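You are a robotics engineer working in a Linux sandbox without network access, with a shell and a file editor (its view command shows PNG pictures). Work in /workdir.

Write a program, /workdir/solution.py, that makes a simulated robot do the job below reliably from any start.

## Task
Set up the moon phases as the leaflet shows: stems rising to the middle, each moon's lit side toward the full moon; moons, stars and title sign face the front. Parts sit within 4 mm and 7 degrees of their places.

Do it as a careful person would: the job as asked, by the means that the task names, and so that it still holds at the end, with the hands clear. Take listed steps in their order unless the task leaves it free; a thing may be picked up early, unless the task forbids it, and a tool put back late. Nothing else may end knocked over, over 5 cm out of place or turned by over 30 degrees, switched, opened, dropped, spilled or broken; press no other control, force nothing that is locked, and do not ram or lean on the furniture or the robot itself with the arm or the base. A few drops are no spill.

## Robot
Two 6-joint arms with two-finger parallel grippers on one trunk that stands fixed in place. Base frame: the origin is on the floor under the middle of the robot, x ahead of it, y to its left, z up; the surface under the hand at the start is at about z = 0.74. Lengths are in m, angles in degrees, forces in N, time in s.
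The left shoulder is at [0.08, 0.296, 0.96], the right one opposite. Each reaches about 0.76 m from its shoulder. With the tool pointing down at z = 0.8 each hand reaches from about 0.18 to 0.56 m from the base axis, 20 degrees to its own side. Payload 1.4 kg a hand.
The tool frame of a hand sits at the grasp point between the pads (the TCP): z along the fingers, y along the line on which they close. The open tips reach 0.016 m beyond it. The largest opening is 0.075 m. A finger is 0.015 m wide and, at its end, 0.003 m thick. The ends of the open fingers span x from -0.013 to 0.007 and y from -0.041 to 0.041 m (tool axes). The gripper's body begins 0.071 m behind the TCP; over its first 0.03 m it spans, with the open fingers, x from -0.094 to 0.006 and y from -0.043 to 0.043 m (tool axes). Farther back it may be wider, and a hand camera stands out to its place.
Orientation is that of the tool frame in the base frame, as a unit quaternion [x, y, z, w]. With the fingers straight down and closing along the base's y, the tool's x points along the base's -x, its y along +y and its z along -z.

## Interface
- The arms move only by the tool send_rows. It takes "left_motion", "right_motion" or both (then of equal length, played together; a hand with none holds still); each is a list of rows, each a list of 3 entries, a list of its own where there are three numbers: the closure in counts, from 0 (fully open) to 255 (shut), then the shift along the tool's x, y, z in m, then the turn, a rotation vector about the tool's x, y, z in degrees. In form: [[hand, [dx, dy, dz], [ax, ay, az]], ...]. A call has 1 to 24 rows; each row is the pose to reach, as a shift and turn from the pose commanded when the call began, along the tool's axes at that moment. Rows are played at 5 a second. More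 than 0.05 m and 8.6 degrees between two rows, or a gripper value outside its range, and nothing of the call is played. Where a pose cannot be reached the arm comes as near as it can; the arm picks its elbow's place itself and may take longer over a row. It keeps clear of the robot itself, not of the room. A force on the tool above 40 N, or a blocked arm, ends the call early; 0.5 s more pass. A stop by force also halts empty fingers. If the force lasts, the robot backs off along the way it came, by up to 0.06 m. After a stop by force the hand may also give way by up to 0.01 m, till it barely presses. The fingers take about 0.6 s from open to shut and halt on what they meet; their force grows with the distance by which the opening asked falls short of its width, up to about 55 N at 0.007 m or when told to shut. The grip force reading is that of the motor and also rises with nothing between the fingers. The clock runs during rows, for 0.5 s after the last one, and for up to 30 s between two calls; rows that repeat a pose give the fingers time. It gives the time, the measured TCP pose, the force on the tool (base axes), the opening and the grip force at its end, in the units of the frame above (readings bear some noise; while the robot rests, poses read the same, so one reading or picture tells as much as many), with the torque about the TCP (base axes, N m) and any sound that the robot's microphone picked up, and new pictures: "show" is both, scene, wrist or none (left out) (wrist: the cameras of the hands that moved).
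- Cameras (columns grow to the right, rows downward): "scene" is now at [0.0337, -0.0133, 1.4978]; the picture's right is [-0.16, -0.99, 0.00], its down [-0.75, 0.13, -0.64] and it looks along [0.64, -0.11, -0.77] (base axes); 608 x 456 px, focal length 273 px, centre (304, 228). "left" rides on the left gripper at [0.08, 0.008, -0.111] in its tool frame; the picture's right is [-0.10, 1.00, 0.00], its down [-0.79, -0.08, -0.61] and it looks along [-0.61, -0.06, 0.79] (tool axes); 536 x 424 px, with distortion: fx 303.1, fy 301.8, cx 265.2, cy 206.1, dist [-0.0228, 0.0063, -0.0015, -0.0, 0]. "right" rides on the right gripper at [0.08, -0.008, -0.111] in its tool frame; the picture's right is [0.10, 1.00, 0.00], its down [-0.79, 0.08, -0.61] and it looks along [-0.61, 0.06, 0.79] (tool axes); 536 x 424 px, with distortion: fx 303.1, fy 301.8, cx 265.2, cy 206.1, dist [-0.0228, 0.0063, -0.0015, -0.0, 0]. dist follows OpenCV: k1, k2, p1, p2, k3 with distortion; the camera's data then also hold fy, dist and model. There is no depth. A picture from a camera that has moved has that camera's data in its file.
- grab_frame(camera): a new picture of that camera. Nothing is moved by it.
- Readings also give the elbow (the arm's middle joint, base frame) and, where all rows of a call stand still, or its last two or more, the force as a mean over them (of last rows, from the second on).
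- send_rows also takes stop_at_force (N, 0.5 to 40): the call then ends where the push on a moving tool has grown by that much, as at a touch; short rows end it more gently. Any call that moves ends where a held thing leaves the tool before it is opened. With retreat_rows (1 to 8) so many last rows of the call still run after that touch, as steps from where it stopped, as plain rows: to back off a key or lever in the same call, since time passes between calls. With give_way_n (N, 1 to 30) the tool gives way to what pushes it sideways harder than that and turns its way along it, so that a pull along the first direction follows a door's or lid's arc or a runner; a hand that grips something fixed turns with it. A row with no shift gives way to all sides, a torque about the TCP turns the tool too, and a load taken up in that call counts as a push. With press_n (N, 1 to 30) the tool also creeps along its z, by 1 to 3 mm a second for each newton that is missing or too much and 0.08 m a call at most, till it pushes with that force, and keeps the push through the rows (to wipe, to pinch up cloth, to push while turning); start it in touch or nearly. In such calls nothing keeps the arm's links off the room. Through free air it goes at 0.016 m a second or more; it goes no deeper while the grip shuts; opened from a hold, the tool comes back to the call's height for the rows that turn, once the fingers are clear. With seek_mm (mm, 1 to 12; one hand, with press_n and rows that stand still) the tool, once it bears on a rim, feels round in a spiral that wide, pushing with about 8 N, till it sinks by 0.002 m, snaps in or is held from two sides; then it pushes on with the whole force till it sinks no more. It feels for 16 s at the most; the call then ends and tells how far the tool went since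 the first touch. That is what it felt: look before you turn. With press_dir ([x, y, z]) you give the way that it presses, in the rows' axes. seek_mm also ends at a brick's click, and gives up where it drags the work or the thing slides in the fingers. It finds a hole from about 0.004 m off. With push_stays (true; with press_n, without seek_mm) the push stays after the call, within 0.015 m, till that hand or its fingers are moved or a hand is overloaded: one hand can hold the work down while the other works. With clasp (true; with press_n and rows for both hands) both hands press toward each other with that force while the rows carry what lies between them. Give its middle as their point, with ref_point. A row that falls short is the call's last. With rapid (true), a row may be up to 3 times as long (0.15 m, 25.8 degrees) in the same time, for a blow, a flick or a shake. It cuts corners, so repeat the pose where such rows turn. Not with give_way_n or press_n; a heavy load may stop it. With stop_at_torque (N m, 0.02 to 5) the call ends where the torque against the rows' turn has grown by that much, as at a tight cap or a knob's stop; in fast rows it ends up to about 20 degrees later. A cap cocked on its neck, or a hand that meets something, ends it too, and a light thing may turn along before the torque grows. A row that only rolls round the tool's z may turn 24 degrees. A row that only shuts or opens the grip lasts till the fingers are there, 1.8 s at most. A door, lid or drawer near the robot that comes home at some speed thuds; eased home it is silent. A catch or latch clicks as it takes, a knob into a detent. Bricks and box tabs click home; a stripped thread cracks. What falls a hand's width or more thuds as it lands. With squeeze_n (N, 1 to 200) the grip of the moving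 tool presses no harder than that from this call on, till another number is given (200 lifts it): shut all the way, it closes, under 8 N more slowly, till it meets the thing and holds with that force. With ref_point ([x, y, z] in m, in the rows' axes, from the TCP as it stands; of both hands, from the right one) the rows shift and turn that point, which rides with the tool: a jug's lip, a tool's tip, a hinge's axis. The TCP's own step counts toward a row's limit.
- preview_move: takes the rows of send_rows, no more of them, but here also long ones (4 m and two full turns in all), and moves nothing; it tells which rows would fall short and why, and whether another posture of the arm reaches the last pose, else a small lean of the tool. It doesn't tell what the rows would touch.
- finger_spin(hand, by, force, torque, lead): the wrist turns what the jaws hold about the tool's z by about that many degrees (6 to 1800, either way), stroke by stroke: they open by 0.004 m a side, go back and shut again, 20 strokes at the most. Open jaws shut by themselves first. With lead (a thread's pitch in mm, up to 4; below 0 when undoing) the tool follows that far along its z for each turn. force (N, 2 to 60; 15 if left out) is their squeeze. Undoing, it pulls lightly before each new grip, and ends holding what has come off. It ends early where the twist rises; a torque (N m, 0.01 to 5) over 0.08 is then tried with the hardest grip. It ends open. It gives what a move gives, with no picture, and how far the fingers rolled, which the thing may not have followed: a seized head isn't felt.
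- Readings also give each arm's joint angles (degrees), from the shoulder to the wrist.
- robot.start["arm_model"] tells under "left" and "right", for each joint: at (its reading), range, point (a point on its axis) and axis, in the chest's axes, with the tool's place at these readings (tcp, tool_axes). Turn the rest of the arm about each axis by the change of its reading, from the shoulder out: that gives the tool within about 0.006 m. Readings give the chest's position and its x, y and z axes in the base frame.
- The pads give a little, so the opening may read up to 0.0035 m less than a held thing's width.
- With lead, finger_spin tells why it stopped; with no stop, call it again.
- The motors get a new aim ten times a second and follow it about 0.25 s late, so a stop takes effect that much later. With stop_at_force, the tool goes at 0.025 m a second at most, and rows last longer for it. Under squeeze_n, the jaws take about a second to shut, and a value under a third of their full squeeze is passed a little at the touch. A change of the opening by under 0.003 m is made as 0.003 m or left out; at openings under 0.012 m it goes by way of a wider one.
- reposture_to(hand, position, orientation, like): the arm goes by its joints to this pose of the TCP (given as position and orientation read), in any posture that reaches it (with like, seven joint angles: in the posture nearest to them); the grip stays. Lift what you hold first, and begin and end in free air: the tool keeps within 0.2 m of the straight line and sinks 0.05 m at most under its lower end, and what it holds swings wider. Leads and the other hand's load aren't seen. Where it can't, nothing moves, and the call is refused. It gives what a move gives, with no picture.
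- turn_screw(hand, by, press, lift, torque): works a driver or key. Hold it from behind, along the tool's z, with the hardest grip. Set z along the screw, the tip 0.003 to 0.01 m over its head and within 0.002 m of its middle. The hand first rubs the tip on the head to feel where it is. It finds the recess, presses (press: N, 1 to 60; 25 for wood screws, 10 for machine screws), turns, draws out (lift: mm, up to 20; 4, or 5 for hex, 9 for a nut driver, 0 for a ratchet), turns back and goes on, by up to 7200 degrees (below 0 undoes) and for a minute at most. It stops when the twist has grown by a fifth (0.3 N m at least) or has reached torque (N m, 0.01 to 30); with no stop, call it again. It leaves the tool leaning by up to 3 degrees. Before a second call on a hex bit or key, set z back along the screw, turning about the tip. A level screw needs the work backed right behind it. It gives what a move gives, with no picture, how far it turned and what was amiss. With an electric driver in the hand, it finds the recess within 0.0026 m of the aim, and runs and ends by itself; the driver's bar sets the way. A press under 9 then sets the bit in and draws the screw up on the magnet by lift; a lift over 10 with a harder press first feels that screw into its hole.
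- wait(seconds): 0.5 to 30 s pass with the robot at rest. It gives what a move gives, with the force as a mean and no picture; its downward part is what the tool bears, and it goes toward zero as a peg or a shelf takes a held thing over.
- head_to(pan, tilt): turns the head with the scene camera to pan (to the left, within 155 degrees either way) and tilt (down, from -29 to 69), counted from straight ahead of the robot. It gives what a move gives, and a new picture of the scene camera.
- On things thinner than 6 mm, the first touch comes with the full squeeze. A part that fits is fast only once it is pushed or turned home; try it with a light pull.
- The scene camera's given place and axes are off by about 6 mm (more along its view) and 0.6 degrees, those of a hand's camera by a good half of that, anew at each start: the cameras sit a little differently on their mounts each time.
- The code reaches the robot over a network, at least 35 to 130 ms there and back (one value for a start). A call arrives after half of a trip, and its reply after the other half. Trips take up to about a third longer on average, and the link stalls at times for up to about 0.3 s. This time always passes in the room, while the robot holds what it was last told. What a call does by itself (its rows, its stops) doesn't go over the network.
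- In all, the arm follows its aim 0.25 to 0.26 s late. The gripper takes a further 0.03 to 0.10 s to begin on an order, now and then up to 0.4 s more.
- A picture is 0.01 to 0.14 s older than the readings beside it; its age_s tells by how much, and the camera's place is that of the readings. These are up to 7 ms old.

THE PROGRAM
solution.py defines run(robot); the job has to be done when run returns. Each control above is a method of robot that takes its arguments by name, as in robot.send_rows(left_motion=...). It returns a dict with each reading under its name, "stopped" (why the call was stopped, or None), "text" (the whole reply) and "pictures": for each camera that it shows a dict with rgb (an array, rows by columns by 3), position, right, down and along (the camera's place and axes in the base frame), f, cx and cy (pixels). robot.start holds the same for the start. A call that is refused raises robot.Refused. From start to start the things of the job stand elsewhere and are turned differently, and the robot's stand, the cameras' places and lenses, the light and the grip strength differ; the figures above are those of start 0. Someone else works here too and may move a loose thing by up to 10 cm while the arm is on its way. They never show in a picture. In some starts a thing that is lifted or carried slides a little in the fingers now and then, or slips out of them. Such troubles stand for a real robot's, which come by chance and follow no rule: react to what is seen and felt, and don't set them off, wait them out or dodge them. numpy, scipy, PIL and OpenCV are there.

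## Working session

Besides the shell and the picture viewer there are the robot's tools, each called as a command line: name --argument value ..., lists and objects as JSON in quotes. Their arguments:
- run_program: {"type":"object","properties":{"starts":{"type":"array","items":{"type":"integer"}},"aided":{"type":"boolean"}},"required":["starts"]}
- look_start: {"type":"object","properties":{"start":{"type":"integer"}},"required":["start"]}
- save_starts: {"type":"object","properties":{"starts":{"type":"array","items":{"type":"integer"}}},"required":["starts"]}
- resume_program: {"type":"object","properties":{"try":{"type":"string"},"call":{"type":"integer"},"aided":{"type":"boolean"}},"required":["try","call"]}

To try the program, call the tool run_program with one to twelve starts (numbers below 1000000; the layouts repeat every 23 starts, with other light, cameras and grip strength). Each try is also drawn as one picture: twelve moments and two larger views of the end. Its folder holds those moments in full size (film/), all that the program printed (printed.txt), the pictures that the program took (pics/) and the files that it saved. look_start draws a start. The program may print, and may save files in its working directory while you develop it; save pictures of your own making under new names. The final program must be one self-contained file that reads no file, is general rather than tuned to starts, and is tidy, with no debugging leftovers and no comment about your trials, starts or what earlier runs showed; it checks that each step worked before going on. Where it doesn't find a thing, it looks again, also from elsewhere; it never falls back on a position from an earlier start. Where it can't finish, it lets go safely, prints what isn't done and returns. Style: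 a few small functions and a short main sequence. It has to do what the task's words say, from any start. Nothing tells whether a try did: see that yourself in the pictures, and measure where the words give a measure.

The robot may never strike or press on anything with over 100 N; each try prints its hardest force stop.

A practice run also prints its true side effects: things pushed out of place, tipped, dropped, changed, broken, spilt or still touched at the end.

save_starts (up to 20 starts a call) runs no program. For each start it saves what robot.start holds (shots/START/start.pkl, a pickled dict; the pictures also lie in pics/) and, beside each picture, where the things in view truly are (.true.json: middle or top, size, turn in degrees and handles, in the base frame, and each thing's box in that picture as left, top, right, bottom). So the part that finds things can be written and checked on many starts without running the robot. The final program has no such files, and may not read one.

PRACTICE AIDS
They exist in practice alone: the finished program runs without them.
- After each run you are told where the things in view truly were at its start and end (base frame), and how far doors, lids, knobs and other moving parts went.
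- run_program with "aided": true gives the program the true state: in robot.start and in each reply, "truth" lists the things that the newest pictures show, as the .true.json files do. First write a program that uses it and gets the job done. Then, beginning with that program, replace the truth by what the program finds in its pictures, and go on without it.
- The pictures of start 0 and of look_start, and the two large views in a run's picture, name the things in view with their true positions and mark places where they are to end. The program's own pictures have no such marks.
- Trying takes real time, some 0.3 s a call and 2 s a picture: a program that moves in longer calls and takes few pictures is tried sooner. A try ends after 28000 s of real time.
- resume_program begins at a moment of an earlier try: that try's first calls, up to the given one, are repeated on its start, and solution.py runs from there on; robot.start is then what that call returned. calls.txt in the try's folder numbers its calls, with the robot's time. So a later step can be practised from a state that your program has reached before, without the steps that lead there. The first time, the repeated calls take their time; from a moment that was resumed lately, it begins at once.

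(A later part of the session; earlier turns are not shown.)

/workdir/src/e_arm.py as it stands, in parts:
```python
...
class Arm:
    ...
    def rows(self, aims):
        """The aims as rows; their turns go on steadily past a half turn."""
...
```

run_program --starts '[3000,3001,3002,3003,3004,3005,3006,3007,3008,3009,3010,3011]'

```text
start 3000: the program ran to its end; ended at 1388 s after 1037 calls; force stops 0; side effects: none; picture: runs/077_start3000/film.png
truly, at the start (base frame, m): slate stand middle [0.492, -0.054, 0.753], turned -95.0 degrees; shortest stem middle [0.39, -0.434, 0.769], turned 111.0 degrees; crescent moon middle [0.476, 0.25, 0.783], turned -75.0 degrees; short stem middle [0.431, -0.359, 0.78], turned 111.0 degrees; half moon middle [0.578, 0.334, 0.783], turned 105.0 degrees; tall stem middle [0.531, -0.438, 0.791], turned 111.0 degrees; gibbous moon middle [0.4, 0.303, 0.783], turned -75.0 degrees; tallest stem middle [0.511, -0.387, 0.802], turned 111.0 degrees; full moon middle [0.516, 0.333, 0.783], turned -75.0 degrees; tall stem middle [0.471, -0.462, 0.791], turned 111.0 degrees; gibbous moon middle [0.536, 0.256, 0.783], turned 105.0 degrees; short stem middle [0.491, -0.336, 0.78], turned 111.0 degrees; half moon middle [0.416, 0.245, 0.783], turned 100.0 degrees; shortest stem middle [0.37, -0.383, 0.769], turned 111.0 degrees; crescent moon middle [0.456, 0.327, 0.783], turned -75.0 degrees; star pin middle [0.41, -0.486, 0.772], turned -69.0 degrees
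truly, at the end (base frame, m): slate stand middle [0.422, 0.001, 0.753], turned -70.0 degrees; shortest stem middle [0.482, -0.136, 0.773], turned 177.0 degrees; crescent moon middle [0.482, -0.135, 0.815], turned 110.0 degrees; short stem middle [0.465, -0.089, 0.784], turned 130.0 degrees; half moon middle [0.398, 0.097, 0.837], turned -70.0 degrees; tall stem middle [0.414, 0.051, 0.795], turned 170.0 degrees; gibbous moon middle [0.414, 0.051, 0.858], turned -70.0 degrees; tallest stem middle [0.431, 0.005, 0.806], turned 160.0 degrees; full moon middle [0.431, 0.005, 0.88], turned -70.0 degrees; tall stem middle [0.448, -0.042, 0.795], turned 159.0 degrees; gibbous moon middle [0.448, -0.043, 0.858], turned 110.0 degrees; short stem middle [0.397, 0.098, 0.784], turned 107.0 degrees; half moon middle [0.465, -0.088, 0.837], turned 110.0 degrees; shortest stem middle [0.38, 0.145, 0.773], turned 160.0 degrees; crescent moon middle [0.381, 0.144, 0.815], turned -70.0 degrees; star pin middle [0.498, -0.179, 0.776], turned -70.0 degrees

start 3001: the program ran to its end; ended at 1312 s after 999 calls; force stops 0; side effects: none; picture: runs/077_start3001/film.png
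truly, at the start (base frame, m): slate stand middle [0.481, -0.078, 0.753], turned -85.0 degrees; shortest stem middle [0.392, -0.425, 0.769], turned 92.0 degrees; crescent moon middle [0.488, 0.221, 0.783], turned -76.0 degrees; short stem middle [0.455, -0.368, 0.78], turned 92.0 degrees; half moon middle [0.591, 0.304, 0.783], turned 104.0 degrees; tall stem middle [0.524, -0.476, 0.791], turned 92.0 degrees; gibbous moon middle [0.413, 0.274, 0.783], turned -76.0 degrees; tallest stem middle [0.522, -0.421, 0.802], turned 92.0 degrees; full moon middle [0.529, 0.304, 0.783], turned -76.0 degrees; tall stem middle [0.459, -0.478, 0.791], turned 92.0 degrees; gibbous moon middle [0.549, 0.226, 0.783], turned 104.0 degrees; short stem middle [0.52, -0.366, 0.78], turned 92.0 degrees; half moon middle [0.432, 0.197, 0.783], turned 104.0 degrees; shortest stem middle [0.39, -0.37, 0.769], turned 92.0 degrees; crescent moon middle [0.468, 0.299, 0.783], turned -76.0 degrees; star pin middle [0.394, -0.48, 0.772], turned -88.0 degrees
truly, at the end (base frame, m): slate stand middle [0.424, -0.009, 0.753], turned -69.0 degrees; shortest stem middle [0.486, -0.145, 0.773], turned 143.0 degrees; crescent moon middle [0.485, -0.144, 0.815], turned 110.0 degrees; short stem middle [0.468, -0.098, 0.784], turned 116.0 degrees; half moon middle [0.398, 0.087, 0.837], turned -70.0 degrees; tall stem middle [0.415, 0.041, 0.795], turned 151.0 degrees; gibbous moon middle [0.415, 0.041, 0.858], turned -70.0 degrees; tallest stem middle [0.433, -0.005, 0.806], turned 150.0 degrees; full moon middle [0.433, -0.005, 0.88], turned -70.0 degrees; tall stem middle [0.451, -0.052, 0.795], turned 124.0 degrees; gibbous moon middle [0.45, -0.05, 0.859], turned 111.0 degrees; short stem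 middle [0.398, 0.088, 0.784], turned 66.0 degrees; half moon middle [0.467, -0.097, 0.837], turned 110.0 degrees; shortest stem middle [0.38, 0.135, 0.773], turned 112.0 degrees; crescent moon middle [0.38, 0.133, 0.815], turned -68.0 degrees; star pin middle [0.502, -0.187, 0.776], turned -69.0 degrees

start 3002: the program ran to its end; ended at 1501 s after 1113 calls; force stops 0; side effects: none; picture: runs/077_start3002/film.png
truly, at the start (base frame, m): slate stand middle [0.565, -0.045, 0.753], turned 89.0 degrees; shortest stem middle [0.361, -0.404, 0.769], turned 100.0 degrees; crescent moon middle [0.329, 0.261, 0.783], turned -87.0 degrees; short stem middle [0.415, -0.339, 0.78], turned 100.0 degrees; half moon middle [0.446, 0.322, 0.783], turned 93.0 degrees; tall stem middle [0.499, -0.435, 0.791], turned 100.0 degrees; gibbous moon middle [0.265, 0.328, 0.783], turned -87.0 degrees; tallest stem middle [0.489, -0.381, 0.802], turned 100.0 degrees; full moon middle [0.385, 0.334, 0.783], turned -87.0 degrees; tall stem middle [0.435, -0.447, 0.791], turned 100.0 degrees; gibbous moon middle [0.389, 0.254, 0.783], turned 93.0 degrees; short stem middle [0.479, -0.327, 0.78], turned 100.0 degrees; half moon middle [0.269, 0.248, 0.783], turned 93.0 degrees; shortest stem middle [0.351, -0.35, 0.769], turned 100.0 degrees; crescent moon middle [0.325, 0.341, 0.783], turned -87.0 degrees; star pin middle [0.371, -0.458, 0.772], turned -80.0 degrees
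truly, at the end (base frame, m): slate stand middle [0.434, -0.032, 0.753], turned -77.0 degrees; shortest stem middle [0.478, -0.175, 0.773], turned 128.0 degrees; crescent moon middle [0.41, 0.115, 0.815], turned -76.0 degrees; short stem middle [0.466, -0.127, 0.784], turned 128.0 degrees; half moon middle [0.466, -0.125, 0.837], turned 104.0 degrees; tall stem middle [0.432, 0.019, 0.795], turned 153.0 degrees; gibbous moon middle [0.455, -0.078, 0.858], turned 103.0 degrees; tallest stem middle [0.443, -0.029, 0.806], turned 143.0 degrees; full moon middle [0.444, -0.029, 0.88], turned 105.0 degrees; tall stem middle [0.455, -0.078, 0.795], turned 138.0 degrees; gibbous moon middle [0.432, 0.019, 0.858], turned -76.0 degrees; short stem middle [0.421, 0.068, 0.784], turned 161.0 degrees; half moon middle [0.421, 0.066, 0.837], turned -76.0 degrees; shortest stem middle [0.409, 0.116, 0.773], turned 133.0 degrees; crescent moon middle [0.477, -0.174, 0.815], turned 102.0 degrees; star pin middle [0.488, -0.219, 0.776], turned -77.0 degrees

start 3003: the program ran to its end; ended at 1514 s after 1132 calls; force stops 0; side effects: none; picture: runs/077_start3003/film.png
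truly, at the start (base frame, m): slate stand middle [0.236, -0.057, 0.753], turned 106.0 degrees; shortest stem middle [0.401, -0.342, 0.769], turned 115.0 degrees; crescent moon middle [0.43, 0.314, 0.783], turned -109.0 degrees; short stem middle [0.436, -0.265, 0.78], turned 115.0 degrees; half moon middle [0.562, 0.328, 0.783], turned 71.0 degrees; tall stem middle [0.542, -0.337, 0.791], turned 115.0 degrees; gibbous moon middle [0.386, 0.389, 0.783], turned 78.0 degrees; tallest stem middle [0.519, -0.287, 0.802], turned 115.0 degrees; tall stem middle [0.483, -0.364, 0.791], turned 115.0 degrees; gibbous moon middle [0.484, 0.286, 0.783], turned 71.0 degrees; short stem middle [0.495, -0.237, 0.78], turned 115.0 degrees; half moon middle [0.38, 0.31, 0.783], turned 102.0 degrees; shortest stem middle [0.378, -0.293, 0.769], turned 115.0 degrees; crescent moon middle [0.456, 0.39, 0.783], turned -109.0 degrees; star pin middle [0.424, -0.392, 0.772], turned -65.0 degrees; star pin middle [0.46, -0.315, 0.772], turned -65.0 degrees
truly, at the end (base frame, m): slate stand middle [0.344, -0.003, 0.753], turned -92.0 degrees; shortest stem middle [0.349, -0.153, 0.773], turned 142.0 degrees; crescent moon middle [0.349, -0.152, 0.815], turned 88.0 degrees; short stem middle [0.351, -0.103, 0.784], turned 168.0 degrees; half moon middle [0.351, -0.101, 0.837], turned 88.0 degrees; tall stem middle [0.356, 0.047, 0.795], turned 179.0 degrees; gibbous moon middle [0.355, 0.046, 0.859], turned -90.0 degrees; tallest stem middle [0.354, -0.003, 0.806], turned 159.0 degrees; full moon middle [0.354, -0.003, 0.88], turned -90.0 degrees; tall stem middle [0.352, -0.053, 0.795], turned 152.0 degrees; gibbous moon middle [0.352, -0.052, 0.859], turned 88.0 degrees; short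 stem middle [0.357, 0.097, 0.784], turned 157.0 degrees; half moon middle [0.357, 0.095, 0.837], turned -91.0 degrees; shortest stem middle [0.359, 0.147, 0.773], turned 176.0 degrees; crescent moon middle [0.358, 0.145, 0.815], turned -92.0 degrees; star pin middle [0.348, -0.198, 0.776], turned 88.0 degrees

start 3004: the program ran to its end; ended at 1741 s after 1238 calls; force stops 0; side effects: none; picture: runs/077_start3004/film.png
truly, at the start (base frame, m): slate stand middle [0.512, 0.049, 0.753], turned -76.0 degrees; shortest stem middle [0.338, -0.289, 0.769], turned 97.0 degrees; crescent moon middle [0.467, 0.341, 0.783], turned 70.0 degrees; short stem middle [0.396, -0.227, 0.78], turned 97.0 degrees; tall stem middle [0.473, -0.329, 0.791], turned 97.0 degrees; gibbous moon middle [0.388, 0.4, 0.783], turned -66.0 degrees; tallest stem middle [0.467, -0.274, 0.802], turned 97.0 degrees; full moon middle [0.498, 0.448, 0.783], turned -66.0 degrees; tall stem middle [0.409, -0.336, 0.791], turned 97.0 degrees; gibbous moon middle [0.534, 0.39, 0.783], turned 149.0 degrees; short stem middle [0.461, -0.22, 0.78], turned 97.0 degrees; half moon middle [0.402, 0.334, 0.783], turned 138.0 degrees; shortest stem middle [0.332, -0.235, 0.769], turned 97.0 degrees; crescent moon middle [0.439, 0.433, 0.783], turned -66.0 degrees; star pin middle [0.344, -0.344, 0.772], turned -83.0 degrees; star pin middle [0.403, -0.282, 0.772], turned -83.0 degrees
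truly, at the end (base frame, m): slate stand middle [0.445, 0.036, 0.753], turned -78.0 degrees; shortest stem middle [0.487, -0.108, 0.773], turned 132.0 degrees; crescent moon middle [0.486, -0.106, 0.815], turned 103.0 degrees; short stem middle [0.476, -0.059, 0.784], turned 110.0 degrees; half moon middle [0.475, -0.057, 0.837], turned 103.0 degrees; tall stem middle [0.444, 0.087, 0.795], turned 134.0 degrees; gibbous moon middle [0.444, 0.087, 0.858], turned -77.0 degrees; tallest stem middle [0.454, 0.038, 0.806], turned 133.0 degrees; full moon middle [0.454, 0.039, 0.88], turned -79.0 degrees; tall stem middle [0.465, -0.01, 0.795], turned 133.0 degrees; gibbous moon middle [0.465, -0.01, 0.858], turned 102.0 degrees; short stem middle [0.433, 0.136, 0.784], turned 136.0 degrees; half moon middle [0.433, 0.134, 0.837], turned -77.0 degrees; shortest stem middle [0.422, 0.185, 0.773], turned 164.0 degrees; crescent moon middle [0.423, 0.183, 0.815], turned -76.0 degrees; star pin middle [0.496, -0.152, 0.776], turned 102.0 degrees

start 3005: the program ran to its end; ended at 1649 s after 1190 calls; force stops 0; side effects: none; picture: runs/077_start3005/film.png
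truly, at the start (base frame, m): slate stand middle [0.522, -0.041, 0.753], turned 103.0 degrees; shortest stem middle [0.428, -0.392, 0.769], turned 87.0 degrees; crescent moon middle [0.474, 0.272, 0.783], turned -97.0 degrees; short stem middle [0.496, -0.341, 0.78], turned 87.0 degrees; half moon middle [0.6, 0.312, 0.783], turned 83.0 degrees; tall stem middle [0.554, -0.454, 0.791], turned 87.0 degrees; gibbous moon middle [0.423, 0.349, 0.783], turned -97.0 degrees; tallest stem middle [0.558, -0.399, 0.802], turned 87.0 degrees; full moon middle [0.542, 0.334, 0.783], turned -97.0 degrees; tall stem middle [0.489, -0.451, 0.791], turned 87.0 degrees; gibbous moon middle [0.532, 0.255, 0.783], turned 83.0 degrees; short stem middle [0.561, -0.344, 0.78], turned 87.0 degrees; half moon middle [0.413, 0.269, 0.783], turned 83.0 degrees; shortest stem middle [0.431, -0.337, 0.769], turned 87.0 degrees; crescent moon middle [0.484, 0.351, 0.783], turned -97.0 degrees; star pin middle [0.425, -0.447, 0.772], turned -93.0 degrees
truly, at the end (base frame, m): slate stand middle [0.406, -0.029, 0.753], turned -93.0 degrees; shortest stem middle [0.409, -0.179, 0.773], turned 91.0 degrees; crescent moon middle [0.423, 0.119, 0.815], turned -92.0 degrees; short stem middle [0.412, -0.129, 0.784], turned 122.0 degrees; half moon middle [0.411, -0.127, 0.837], turned 87.0 degrees; tall stem middle [0.419, 0.021, 0.795], turned 153.0 degrees; gibbous moon middle [0.414, -0.079, 0.858], turned 87.0 degrees; tallest stem middle [0.416, -0.029, 0.806], turned 139.0 degrees; full moon middle [0.416, -0.029, 0.88], turned 88.0 degrees; tall stem middle [0.414, -0.079, 0.795], turned 135.0 degrees; gibbous moon middle [0.419, 0.021, 0.858], turned -92.0 degrees; short stem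 middle [0.421, 0.07, 0.784], turned 138.0 degrees; half moon middle [0.42, 0.069, 0.837], turned -92.0 degrees; shortest stem middle [0.423, 0.12, 0.773], turned 138.0 degrees; crescent moon middle [0.409, -0.178, 0.815], turned 87.0 degrees; star pin middle [0.407, -0.224, 0.776], turned 88.0 degrees

start 3006: the program ran to its end; ended at 1415 s after 1043 calls; force stops 0; side effects: none; picture: runs/077_start3006/film.png
truly, at the start (base frame, m): slate stand middle [0.336, 0.067, 0.753], turned 84.0 degrees; shortest stem middle [0.514, -0.356, 0.769], turned 89.0 degrees; crescent moon middle [0.546, 0.237, 0.783], turned -57.0 degrees; short stem middle [0.579, -0.302, 0.78], turned 89.0 degrees; half moon middle [0.617, 0.348, 0.783], turned 123.0 degrees; tall stem middle [0.643, -0.412, 0.791], turned 89.0 degrees; gibbous moon middle [0.437, 0.27, 0.783], turned 23.0 degrees; tallest stem middle [0.644, -0.357, 0.802], turned 89.0 degrees; full moon middle [0.558, 0.328, 0.783], turned -57.0 degrees; tall stem middle [0.578, -0.412, 0.791], turned 89.0 degrees; gibbous moon middle [0.602, 0.261, 0.783], turned 123.0 degrees; short stem middle [0.644, -0.302, 0.78], turned 89.0 degrees; half moon middle [0.501, 0.196, 0.783], turned 123.0 degrees; shortest stem middle [0.514, -0.301, 0.769], turned 89.0 degrees; crescent moon middle [0.502, 0.304, 0.783], turned -57.0 degrees; star pin middle [0.513, -0.411, 0.772], turned -91.0 degrees
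truly, at the end (base frame, m): slate stand middle [0.351, -0.051, 0.753], turned -91.0 degrees; shortest stem middle [0.358, -0.201, 0.773], turned 119.0 degrees; crescent moon middle [0.364, 0.096, 0.815], turned -91.0 degrees; short stem middle [0.359, -0.151, 0.784], turned 96.0 degrees; half moon middle [0.359, -0.15, 0.837], turned 89.0 degrees; tall stem middle [0.362, -0.002, 0.795], turned 89.0 degrees; gibbous moon middle [0.36, -0.102, 0.858], turned 89.0 degrees; tallest stem middle [0.361, -0.052, 0.806], turned 139.0 degrees; full moon middle [0.362, -0.052, 0.88], turned -91.0 degrees; tall stem middle [0.36, -0.102, 0.795], turned -155.0 degrees; gibbous moon middle [0.362, -0.002, 0.858], turned -91.0 degrees; short stem middle [0.363, 0.048, 0.784], turned 125.0 degrees; half moon middle [0.363, 0.047, 0.837], turned -90.0 degrees; shortest stem middle [0.364, 0.098, 0.773], turned 149.0 degrees; crescent moon middle [0.358, -0.2, 0.815], turned 89.0 degrees; star pin middle [0.358, -0.247, 0.776], turned 88.0 degrees
truly, parts that move: lounge door latch bolt slides from 0 (shut) to 12 (open) mm: -0 at the start, -0 to -0 on the way, -0 at the end

start 3007: the program ran to its end; ended at 1418 s after 1070 calls; force stops 0; side effects: none; picture: runs/077_start3007/film.png
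truly, at the start (base frame, m): slate stand middle [0.284, 0.096, 0.753], turned -96.0 degrees; shortest stem middle [0.472, -0.322, 0.769], turned 85.0 degrees; crescent moon middle [0.439, 0.317, 0.783], turned -90.0 degrees; short stem middle [0.541, -0.272, 0.78], turned 85.0 degrees; half moon middle [0.556, 0.393, 0.783], turned 2.0 degrees; tall stem middle [0.597, -0.387, 0.791], turned 85.0 degrees; gibbous moon middle [0.366, 0.399, 0.783], turned 19.0 degrees; tallest stem middle [0.601, -0.332, 0.802], turned 85.0 degrees; full moon middle [0.498, 0.387, 0.783], turned -90.0 degrees; tall stem middle [0.532, -0.382, 0.791], turned 85.0 degrees; gibbous moon middle [0.499, 0.307, 0.783], turned 90.0 degrees; short stem middle [0.606, -0.278, 0.78], turned 85.0 degrees; half moon middle [0.379, 0.306, 0.783], turned 90.0 degrees; crescent moon middle [0.429, 0.384, 0.783], turned 8.0 degrees; star pin middle [0.467, -0.376, 0.772], turned -95.0 degrees; star pin middle [0.536, -0.327, 0.772], turned -95.0 degrees
truly, at the end (base frame, m): slate stand middle [0.297, 0.054, 0.753], turned -91.0 degrees; shortest stem middle [0.304, -0.095, 0.773], turned 151.0 degrees; crescent moon middle [0.308, 0.202, 0.815], turned -91.0 degrees; short stem middle [0.305, -0.045, 0.784], turned 119.0 degrees; half moon middle [0.308, 0.153, 0.837], turned -89.0 degrees; tall stem middle [0.307, 0.104, 0.795], turned 149.0 degrees; gibbous moon middle [0.307, 0.104, 0.858], turned -90.0 degrees; tallest stem middle [0.307, 0.054, 0.806], turned 151.0 degrees; full moon middle [0.307, 0.055, 0.88], turned 89.0 degrees; tall stem middle [0.306, 0.004, 0.795], turned 136.0 degrees; gibbous moon middle [0.306, 0.004, 0.858], turned 90.0 degrees; short stem middle [0.308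, 0.154, 0.784], turned 139.0 degrees; half moon middle [0.305, -0.044, 0.837], turned 90.0 degrees; shortest stem middle [0.308, 0.204, 0.773], turned 136.0 degrees; crescent moon middle [0.304, -0.094, 0.815], turned 87.0 degrees; star pin middle [0.304, -0.141, 0.776], turned -90.0 degrees

start 3008: the program ran to its end; ended at 1711 s after 1204 calls; force stops 0; side effects: none; picture: runs/077_start3008/film.png
truly, at the start (base frame, m): slate stand middle [0.487, 0.054, 0.753], turned -92.0 degrees; shortest stem middle [0.433, -0.297, 0.769], turned 82.0 degrees; crescent moon middle [0.511, 0.367, 0.783], turned -78.0 degrees; short stem middle [0.505, -0.252, 0.78], turned 82.0 degrees; half moon middle [0.618, 0.445, 0.783], turned 102.0 degrees; tall stem middle [0.554, -0.37, 0.791], turned 82.0 degrees; gibbous moon middle [0.438, 0.423, 0.783], turned -78.0 degrees; tallest stem middle [0.562, -0.316, 0.802], turned 82.0 degrees; full moon middle [0.566, 0.47, 0.783], turned -100.0 degrees; tall stem middle [0.49, -0.361, 0.791], turned 82.0 degrees; gibbous moon middle [0.572, 0.369, 0.783], turned 102.0 degrees; short stem middle [0.569, -0.261, 0.78], turned 82.0 degrees; half moon middle [0.444, 0.359, 0.783], turned 132.0 degrees; shortest stem middle [0.441, -0.243, 0.769], turned 82.0 degrees; crescent moon middle [0.495, 0.445, 0.783], turned -78.0 degrees; star pin middle [0.425, -0.352, 0.772], turned -98.0 degrees
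truly, at the end (base frame, m): slate stand middle [0.413, 0.043, 0.753], turned -73.0 degrees; shortest stem middle [0.466, -0.097, 0.773], turned 106.0 degrees; crescent moon middle [0.465, -0.095, 0.815], turned 108.0 degrees; short stem middle [0.451, -0.05, 0.784], turned 117.0 degrees; half moon middle [0.451, -0.048, 0.837], turned 107.0 degrees; tall stem middle [0.409, 0.093, 0.795], turned 127.0 degrees; gibbous moon middle [0.409, 0.093, 0.858], turned -72.0 degrees; tallest stem middle [0.423, 0.046, 0.806], turned 127.0 degrees; full moon middle [0.423, 0.046, 0.88], turned -70.0 degrees; tall stem middle [0.437, -0.002, 0.795], turned 131.0 degrees; gibbous moon middle [0.437, -0.002, 0.858], turned 106.0 degrees; short stem middle [0.394, 0.141, 0.784], turned 133.0 degrees; half moon middle [0.394, 0.14, 0.837], turned -72.0 degrees; shortest stem middle [0.38, 0.189, 0.773], turned 138.0 degrees; crescent moon middle [0.38, 0.188, 0.815], turned -73.0 degrees; star pin middle [0.479, -0.141, 0.776], turned -73.0 degrees

start 3009: the program ran to its end; ended at 1583 s after 1096 calls; force stops 0; side effects: none; picture: runs/077_start3009/film.png
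truly, at the start (base frame, m): slate stand middle [0.425, -0.031, 0.753], turned 15.0 degrees; shortest stem middle [0.423, -0.393, 0.769], turned 88.0 degrees; crescent moon middle [0.41, 0.213, 0.783], turned -100.0 degrees; short stem middle [0.49, -0.34, 0.78], turned 88.0 degrees; half moon middle [0.543, 0.262, 0.783], turned 78.0 degrees; tall stem middle [0.551, -0.452, 0.791], turned 88.0 degrees; gibbous moon middle [0.362, 0.291, 0.783], turned -100.0 degrees; tallest stem middle [0.553, -0.397, 0.802], turned 88.0 degrees; full moon middle [0.48, 0.272, 0.783], turned -100.0 degrees; tall stem middle [0.486, -0.45, 0.791], turned 88.0 degrees; gibbous moon middle [0.467, 0.193, 0.783], turned 80.0 degrees; short stem middle [0.555, -0.342, 0.78], turned 88.0 degrees; half moon middle [0.349, 0.213, 0.783], turned 80.0 degrees; shortest stem middle [0.425, -0.338, 0.769], turned 88.0 degrees; crescent moon middle [0.423, 0.291, 0.783], turned -100.0 degrees; star pin middle [0.421, -0.448, 0.772], turned -92.0 degrees
truly, at the end (base frame, m): slate stand middle [0.334, -0.081, 0.753], turned -91.0 degrees; shortest stem middle [0.343, -0.23, 0.773], turned 80.0 degrees; crescent moon middle [0.343, -0.229, 0.815], turned 88.0 degrees; short stem middle [0.343, -0.181, 0.784], turned 119.0 degrees; half moon middle [0.345, 0.017, 0.837], turned -90.0 degrees; tall stem middle [0.345, -0.031, 0.795], turned 159.0 degrees; gibbous moon middle [0.344, -0.131, 0.858], turned 89.0 degrees; tallest stem middle [0.344, -0.081, 0.806], turned 139.0 degrees; full moon middle [0.344, -0.081, 0.88], turned -91.0 degrees; tall stem middle [0.344, -0.131, 0.795], turned 115.0 degrees; gibbous moon middle [0.345, -0.031, 0.858], turned -90.0 degrees; short stem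 middle [0.345, 0.019, 0.784], turned 140.0 degrees; half moon middle [0.343, -0.179, 0.837], turned 89.0 degrees; shortest stem middle [0.346, 0.069, 0.773], turned 139.0 degrees; crescent moon middle [0.345, 0.067, 0.815], turned -91.0 degrees; star pin middle [0.343, -0.276, 0.776], turned -90.0 degrees

start 3010: the program ran to its end; ended at 1515 s after 1099 calls; force stops 0; side effects: none; picture: runs/077_start3010/film.png
truly, at the start (base frame, m): slate stand middle [0.439, 0.105, 0.753], turned 13.0 degrees; shortest stem middle [0.533, -0.335, 0.769], turned 116.0 degrees; crescent moon middle [0.51, 0.331, 0.783], turned -103.0 degrees; short stem middle [0.568, -0.257, 0.78], turned 116.0 degrees; half moon middle [0.615, 0.421, 0.783], turned 98.0 degrees; tall stem middle [0.674, -0.328, 0.791], turned 116.0 degrees; gibbous moon middle [0.435, 0.411, 0.783], turned -82.0 degrees; tallest stem middle [0.65, -0.278, 0.802], turned 116.0 degrees; full moon middle [0.54, 0.427, 0.783], turned 7.0 degrees; tall stem middle [0.616, -0.356, 0.791], turned 116.0 degrees; gibbous moon middle [0.565, 0.348, 0.783], turned 98.0 degrees; short stem middle [0.626, -0.229, 0.78], turned 116.0 degrees; half moon middle [0.446, 0.332, 0.783], turned 98.0 degrees; shortest stem middle [0.509, -0.286, 0.769], turned 116.0 degrees; crescent moon middle [0.493, 0.429, 0.783], turned -82.0 degrees; star pin middle [0.557, -0.384, 0.772], turned -64.0 degrees
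truly, at the end (base frame, m): slate stand middle [0.366, -0.009, 0.753], turned -90.0 degrees; shortest stem middle [0.377, -0.158, 0.773], turned 111.0 degrees; crescent moon middle [0.376, -0.157, 0.815], turned 91.0 degrees; short stem middle [0.376, -0.108, 0.784], turned 108.0 degrees; half moon middle [0.374, 0.089, 0.837], turned -89.0 degrees; tall stem middle [0.375, 0.041, 0.795], turned 134.0 degrees; gibbous moon middle [0.376, -0.059, 0.858], turned 91.0 degrees; tallest stem middle [0.376, -0.009, 0.806], turned 150.0 degrees; full moon middle [0.376, -0.009, 0.88], turned -90.0 degrees; tall stem middle [0.376, -0.059, 0.795], turned 156.0 degrees; gibbous moon middle [0.375, 0.041, 0.858], turned -89.0 degrees; short stem middle [0.375, 0.091, 0.784], turned 115.0 degrees; half moon middle [0.376, -0.107, 0.837], turned 90.0 degrees; shortest stem middle [0.375, 0.141, 0.773], turned 180.0 degrees; crescent moon middle [0.374, 0.139, 0.815], turned -90.0 degrees; star pin middle [0.377, -0.204, 0.776], turned 90.0 degrees
truly, parts that move: lounge door latch bolt slides from 0 (shut) to 12 (open) mm: -0 at the start, -0 to -0 on the way, -0 at the end

start 3011: the program ran to its end; ended at 1385 s after 1028 calls; force stops 0; side effects: none; picture: runs/077_start3011/film.png
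truly, at the start (base frame, m): slate stand middle [0.5, -0.027, 0.753], turned -90.0 degrees; shortest stem middle [0.393, -0.394, 0.769], turned 98.0 degrees; crescent moon middle [0.478, 0.263, 0.783], turned -84.0 degrees; short stem middle [0.449, -0.33, 0.78], turned 98.0 degrees; half moon middle [0.592, 0.331, 0.783], turned 96.0 degrees; tall stem middle [0.529, -0.429, 0.791], turned 98.0 degrees; gibbous moon middle [0.411, 0.326, 0.783], turned -84.0 degrees; tallest stem middle [0.521, -0.375, 0.802], turned 98.0 degrees; full moon middle [0.537, 0.33, 0.783], turned -121.0 degrees; tall stem middle [0.465, -0.439, 0.791], turned 98.0 degrees; gibbous moon middle [0.539, 0.26, 0.783], turned 96.0 degrees; short stem middle [0.513, -0.321, 0.78], turned 98.0 degrees; half moon middle [0.402, 0.261, 0.783], turned 23.0 degrees; shortest stem middle [0.385, -0.339, 0.769], turned 98.0 degrees; crescent moon middle [0.469, 0.343, 0.783], turned -84.0 degrees; star pin middle [0.401, -0.448, 0.772], turned -82.0 degrees
truly, at the end (base frame, m): slate stand middle [0.392, -0.003, 0.753], turned -72.0 degrees; shortest stem middle [0.448, -0.142, 0.773], turned 142.0 degrees; crescent moon middle [0.447, -0.14, 0.815], turned 107.0 degrees; short stem middle [0.432, -0.094, 0.784], turned 142.0 degrees; half moon middle [0.432, -0.093, 0.837], turned 108.0 degrees; tall stem middle [0.386, 0.048, 0.795], turned 148.0 degrees; gibbous moon middle [0.386, 0.048, 0.858], turned -72.0 degrees; tallest stem middle [0.401, 0.0, 0.806], turned 148.0 degrees; full moon middle [0.402, 0.001, 0.88], turned -71.0 degrees; tall stem middle [0.417, -0.047, 0.795], turned 151.0 degrees; gibbous moon middle [0.417, -0.047, 0.858], turned 108.0 degrees; short stem middle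 [0.371, 0.095, 0.784], turned 151.0 degrees; half moon middle [0.371, 0.094, 0.837], turned -72.0 degrees; shortest stem middle [0.355, 0.143, 0.773], turned 110.0 degrees; crescent moon middle [0.355, 0.141, 0.815], turned -71.0 degrees; star pin middle [0.462, -0.185, 0.776], turned -72.0 degrees
```

```bash
cd /workdir && ls runs/077_start3000 runs/077_start3000/film; ls runs/077_start3000/pics | tail -8; for r in runs/077*; do echo "$r $(cat $r/printed.txt | wc -c) $(grep -ci 'slip\|thud\|left the' $r/calls.txt)"; done; tail -3 runs/077_start3000/calls.txt | cut -c1-200
```

```text
runs/077_start3000:
calls.txt
film
film.png
pics
printed.txt
solution.py

runs/077_start3000/film:
00_0s.png
01_46s.png
02_87s.png
03_140s.png
04_221s.png
05_342s.png
06_472s.png
07_619s.png
08_763s.png
09_943s.png
10_1163s.png
11_1388s.png
991_right.json
991_right.png
994_right.json
994_right.png
996_right.json
996_right.png
999_right.json
999_right.png
runs/077_start3000 0 0
runs/077_start3001 0 0
runs/077_start3002 0 0
runs/077_start3003 0 0
runs/077_start3004 0 0
runs/077_start3005 0 0
runs/077_start3006 0 0
runs/077_start3007 0 0
runs/077_start3008 0 0
runs/077_start3009 0 0
runs/077_start3010 0 0
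runs/077_start3011 0 0
1035 1383.3 s grab_frame
1036 1384.2 s preview_move
1037 1387.8 s send_rows
```

View /workdir/runs/077_start3000/film.png

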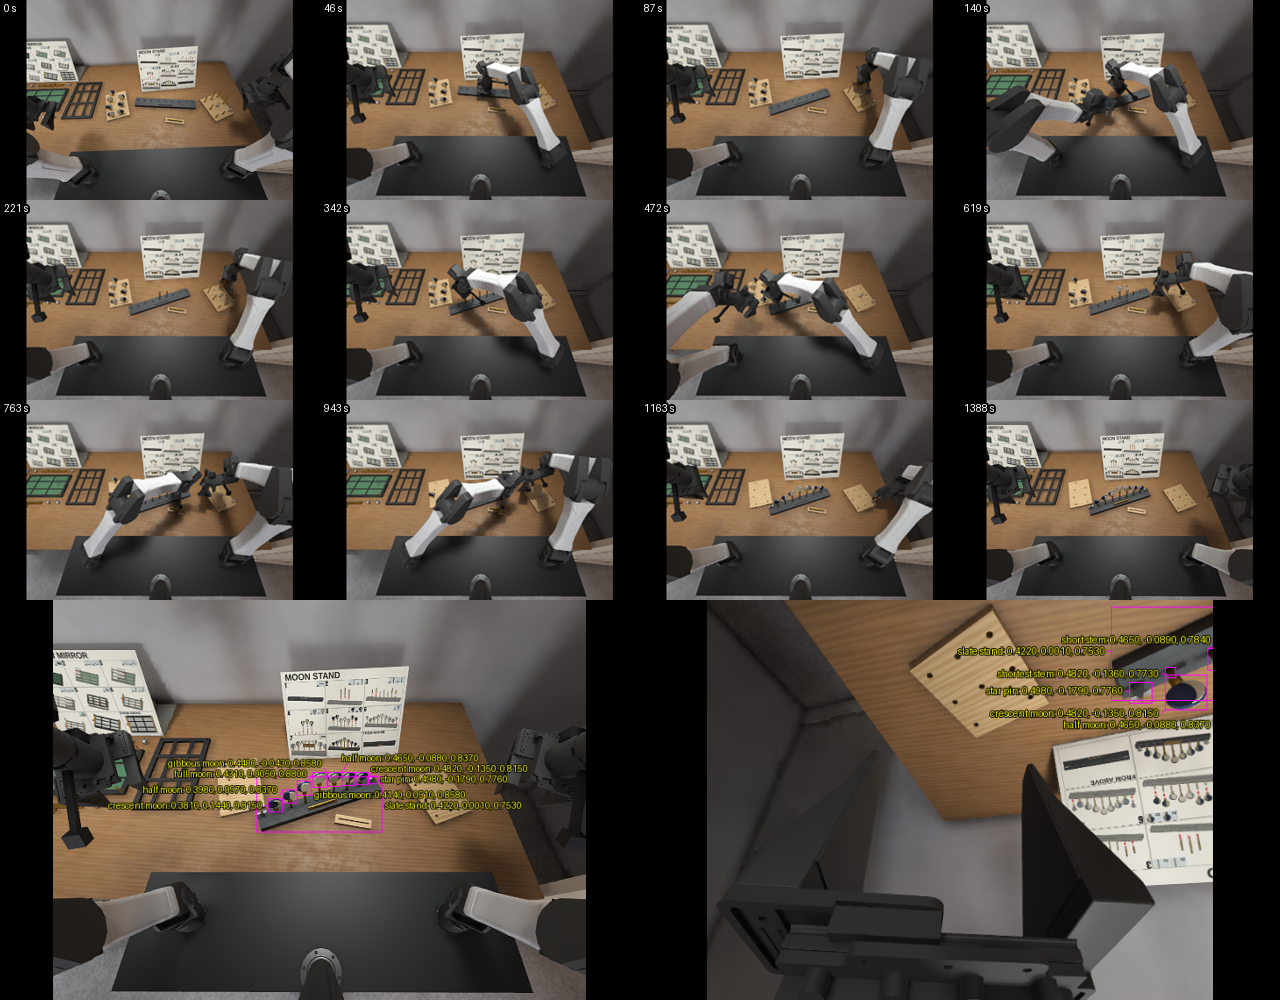

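```bash
cd /workdir && cat > dev/last.py <<'EOF'
import sys,glob,os,cv2,numpy as np
runs=sorted(glob.glob(f'/workdir/runs/{sys.argv[1]}_start*'))[int(sys.argv[2]):int(sys.argv[3])]
num=lambda f:int(os.path.basename(f).split('_')[0]); rows=[]
for r in runs:
    fs=sorted(glob.glob(r+'/pics/*t.png'),key=num)
    L=[f for f in fs if f.endswith('left.png')][-2]; R=[f for f in fs if f.endswith('right.png')][-2]
    ims=[cv2.resize(cv2.rotate(cv2.imread(f),cv2.ROTATE_180)[130:400],None,fx=1.6,fy=1.6,interpolation=cv2.INTER_CUBIC) for f in (L,R)]
    im=np.hstack(ims); cv2.putText(im,os.path.basename(r),(5,25),0,0.8,(0,255,0),2); rows.append(im)
cv2.imwrite('/workdir/v/'+(sys.argv[4] if len(sys.argv)>4 else 'a')+'.png',np.vstack(rows))
EOF
python dev/last.py 077 0 4 a; python dev/last.py 077 4 8 b; python dev/last.py 077 8 12 c
```

```text
(no output)
```

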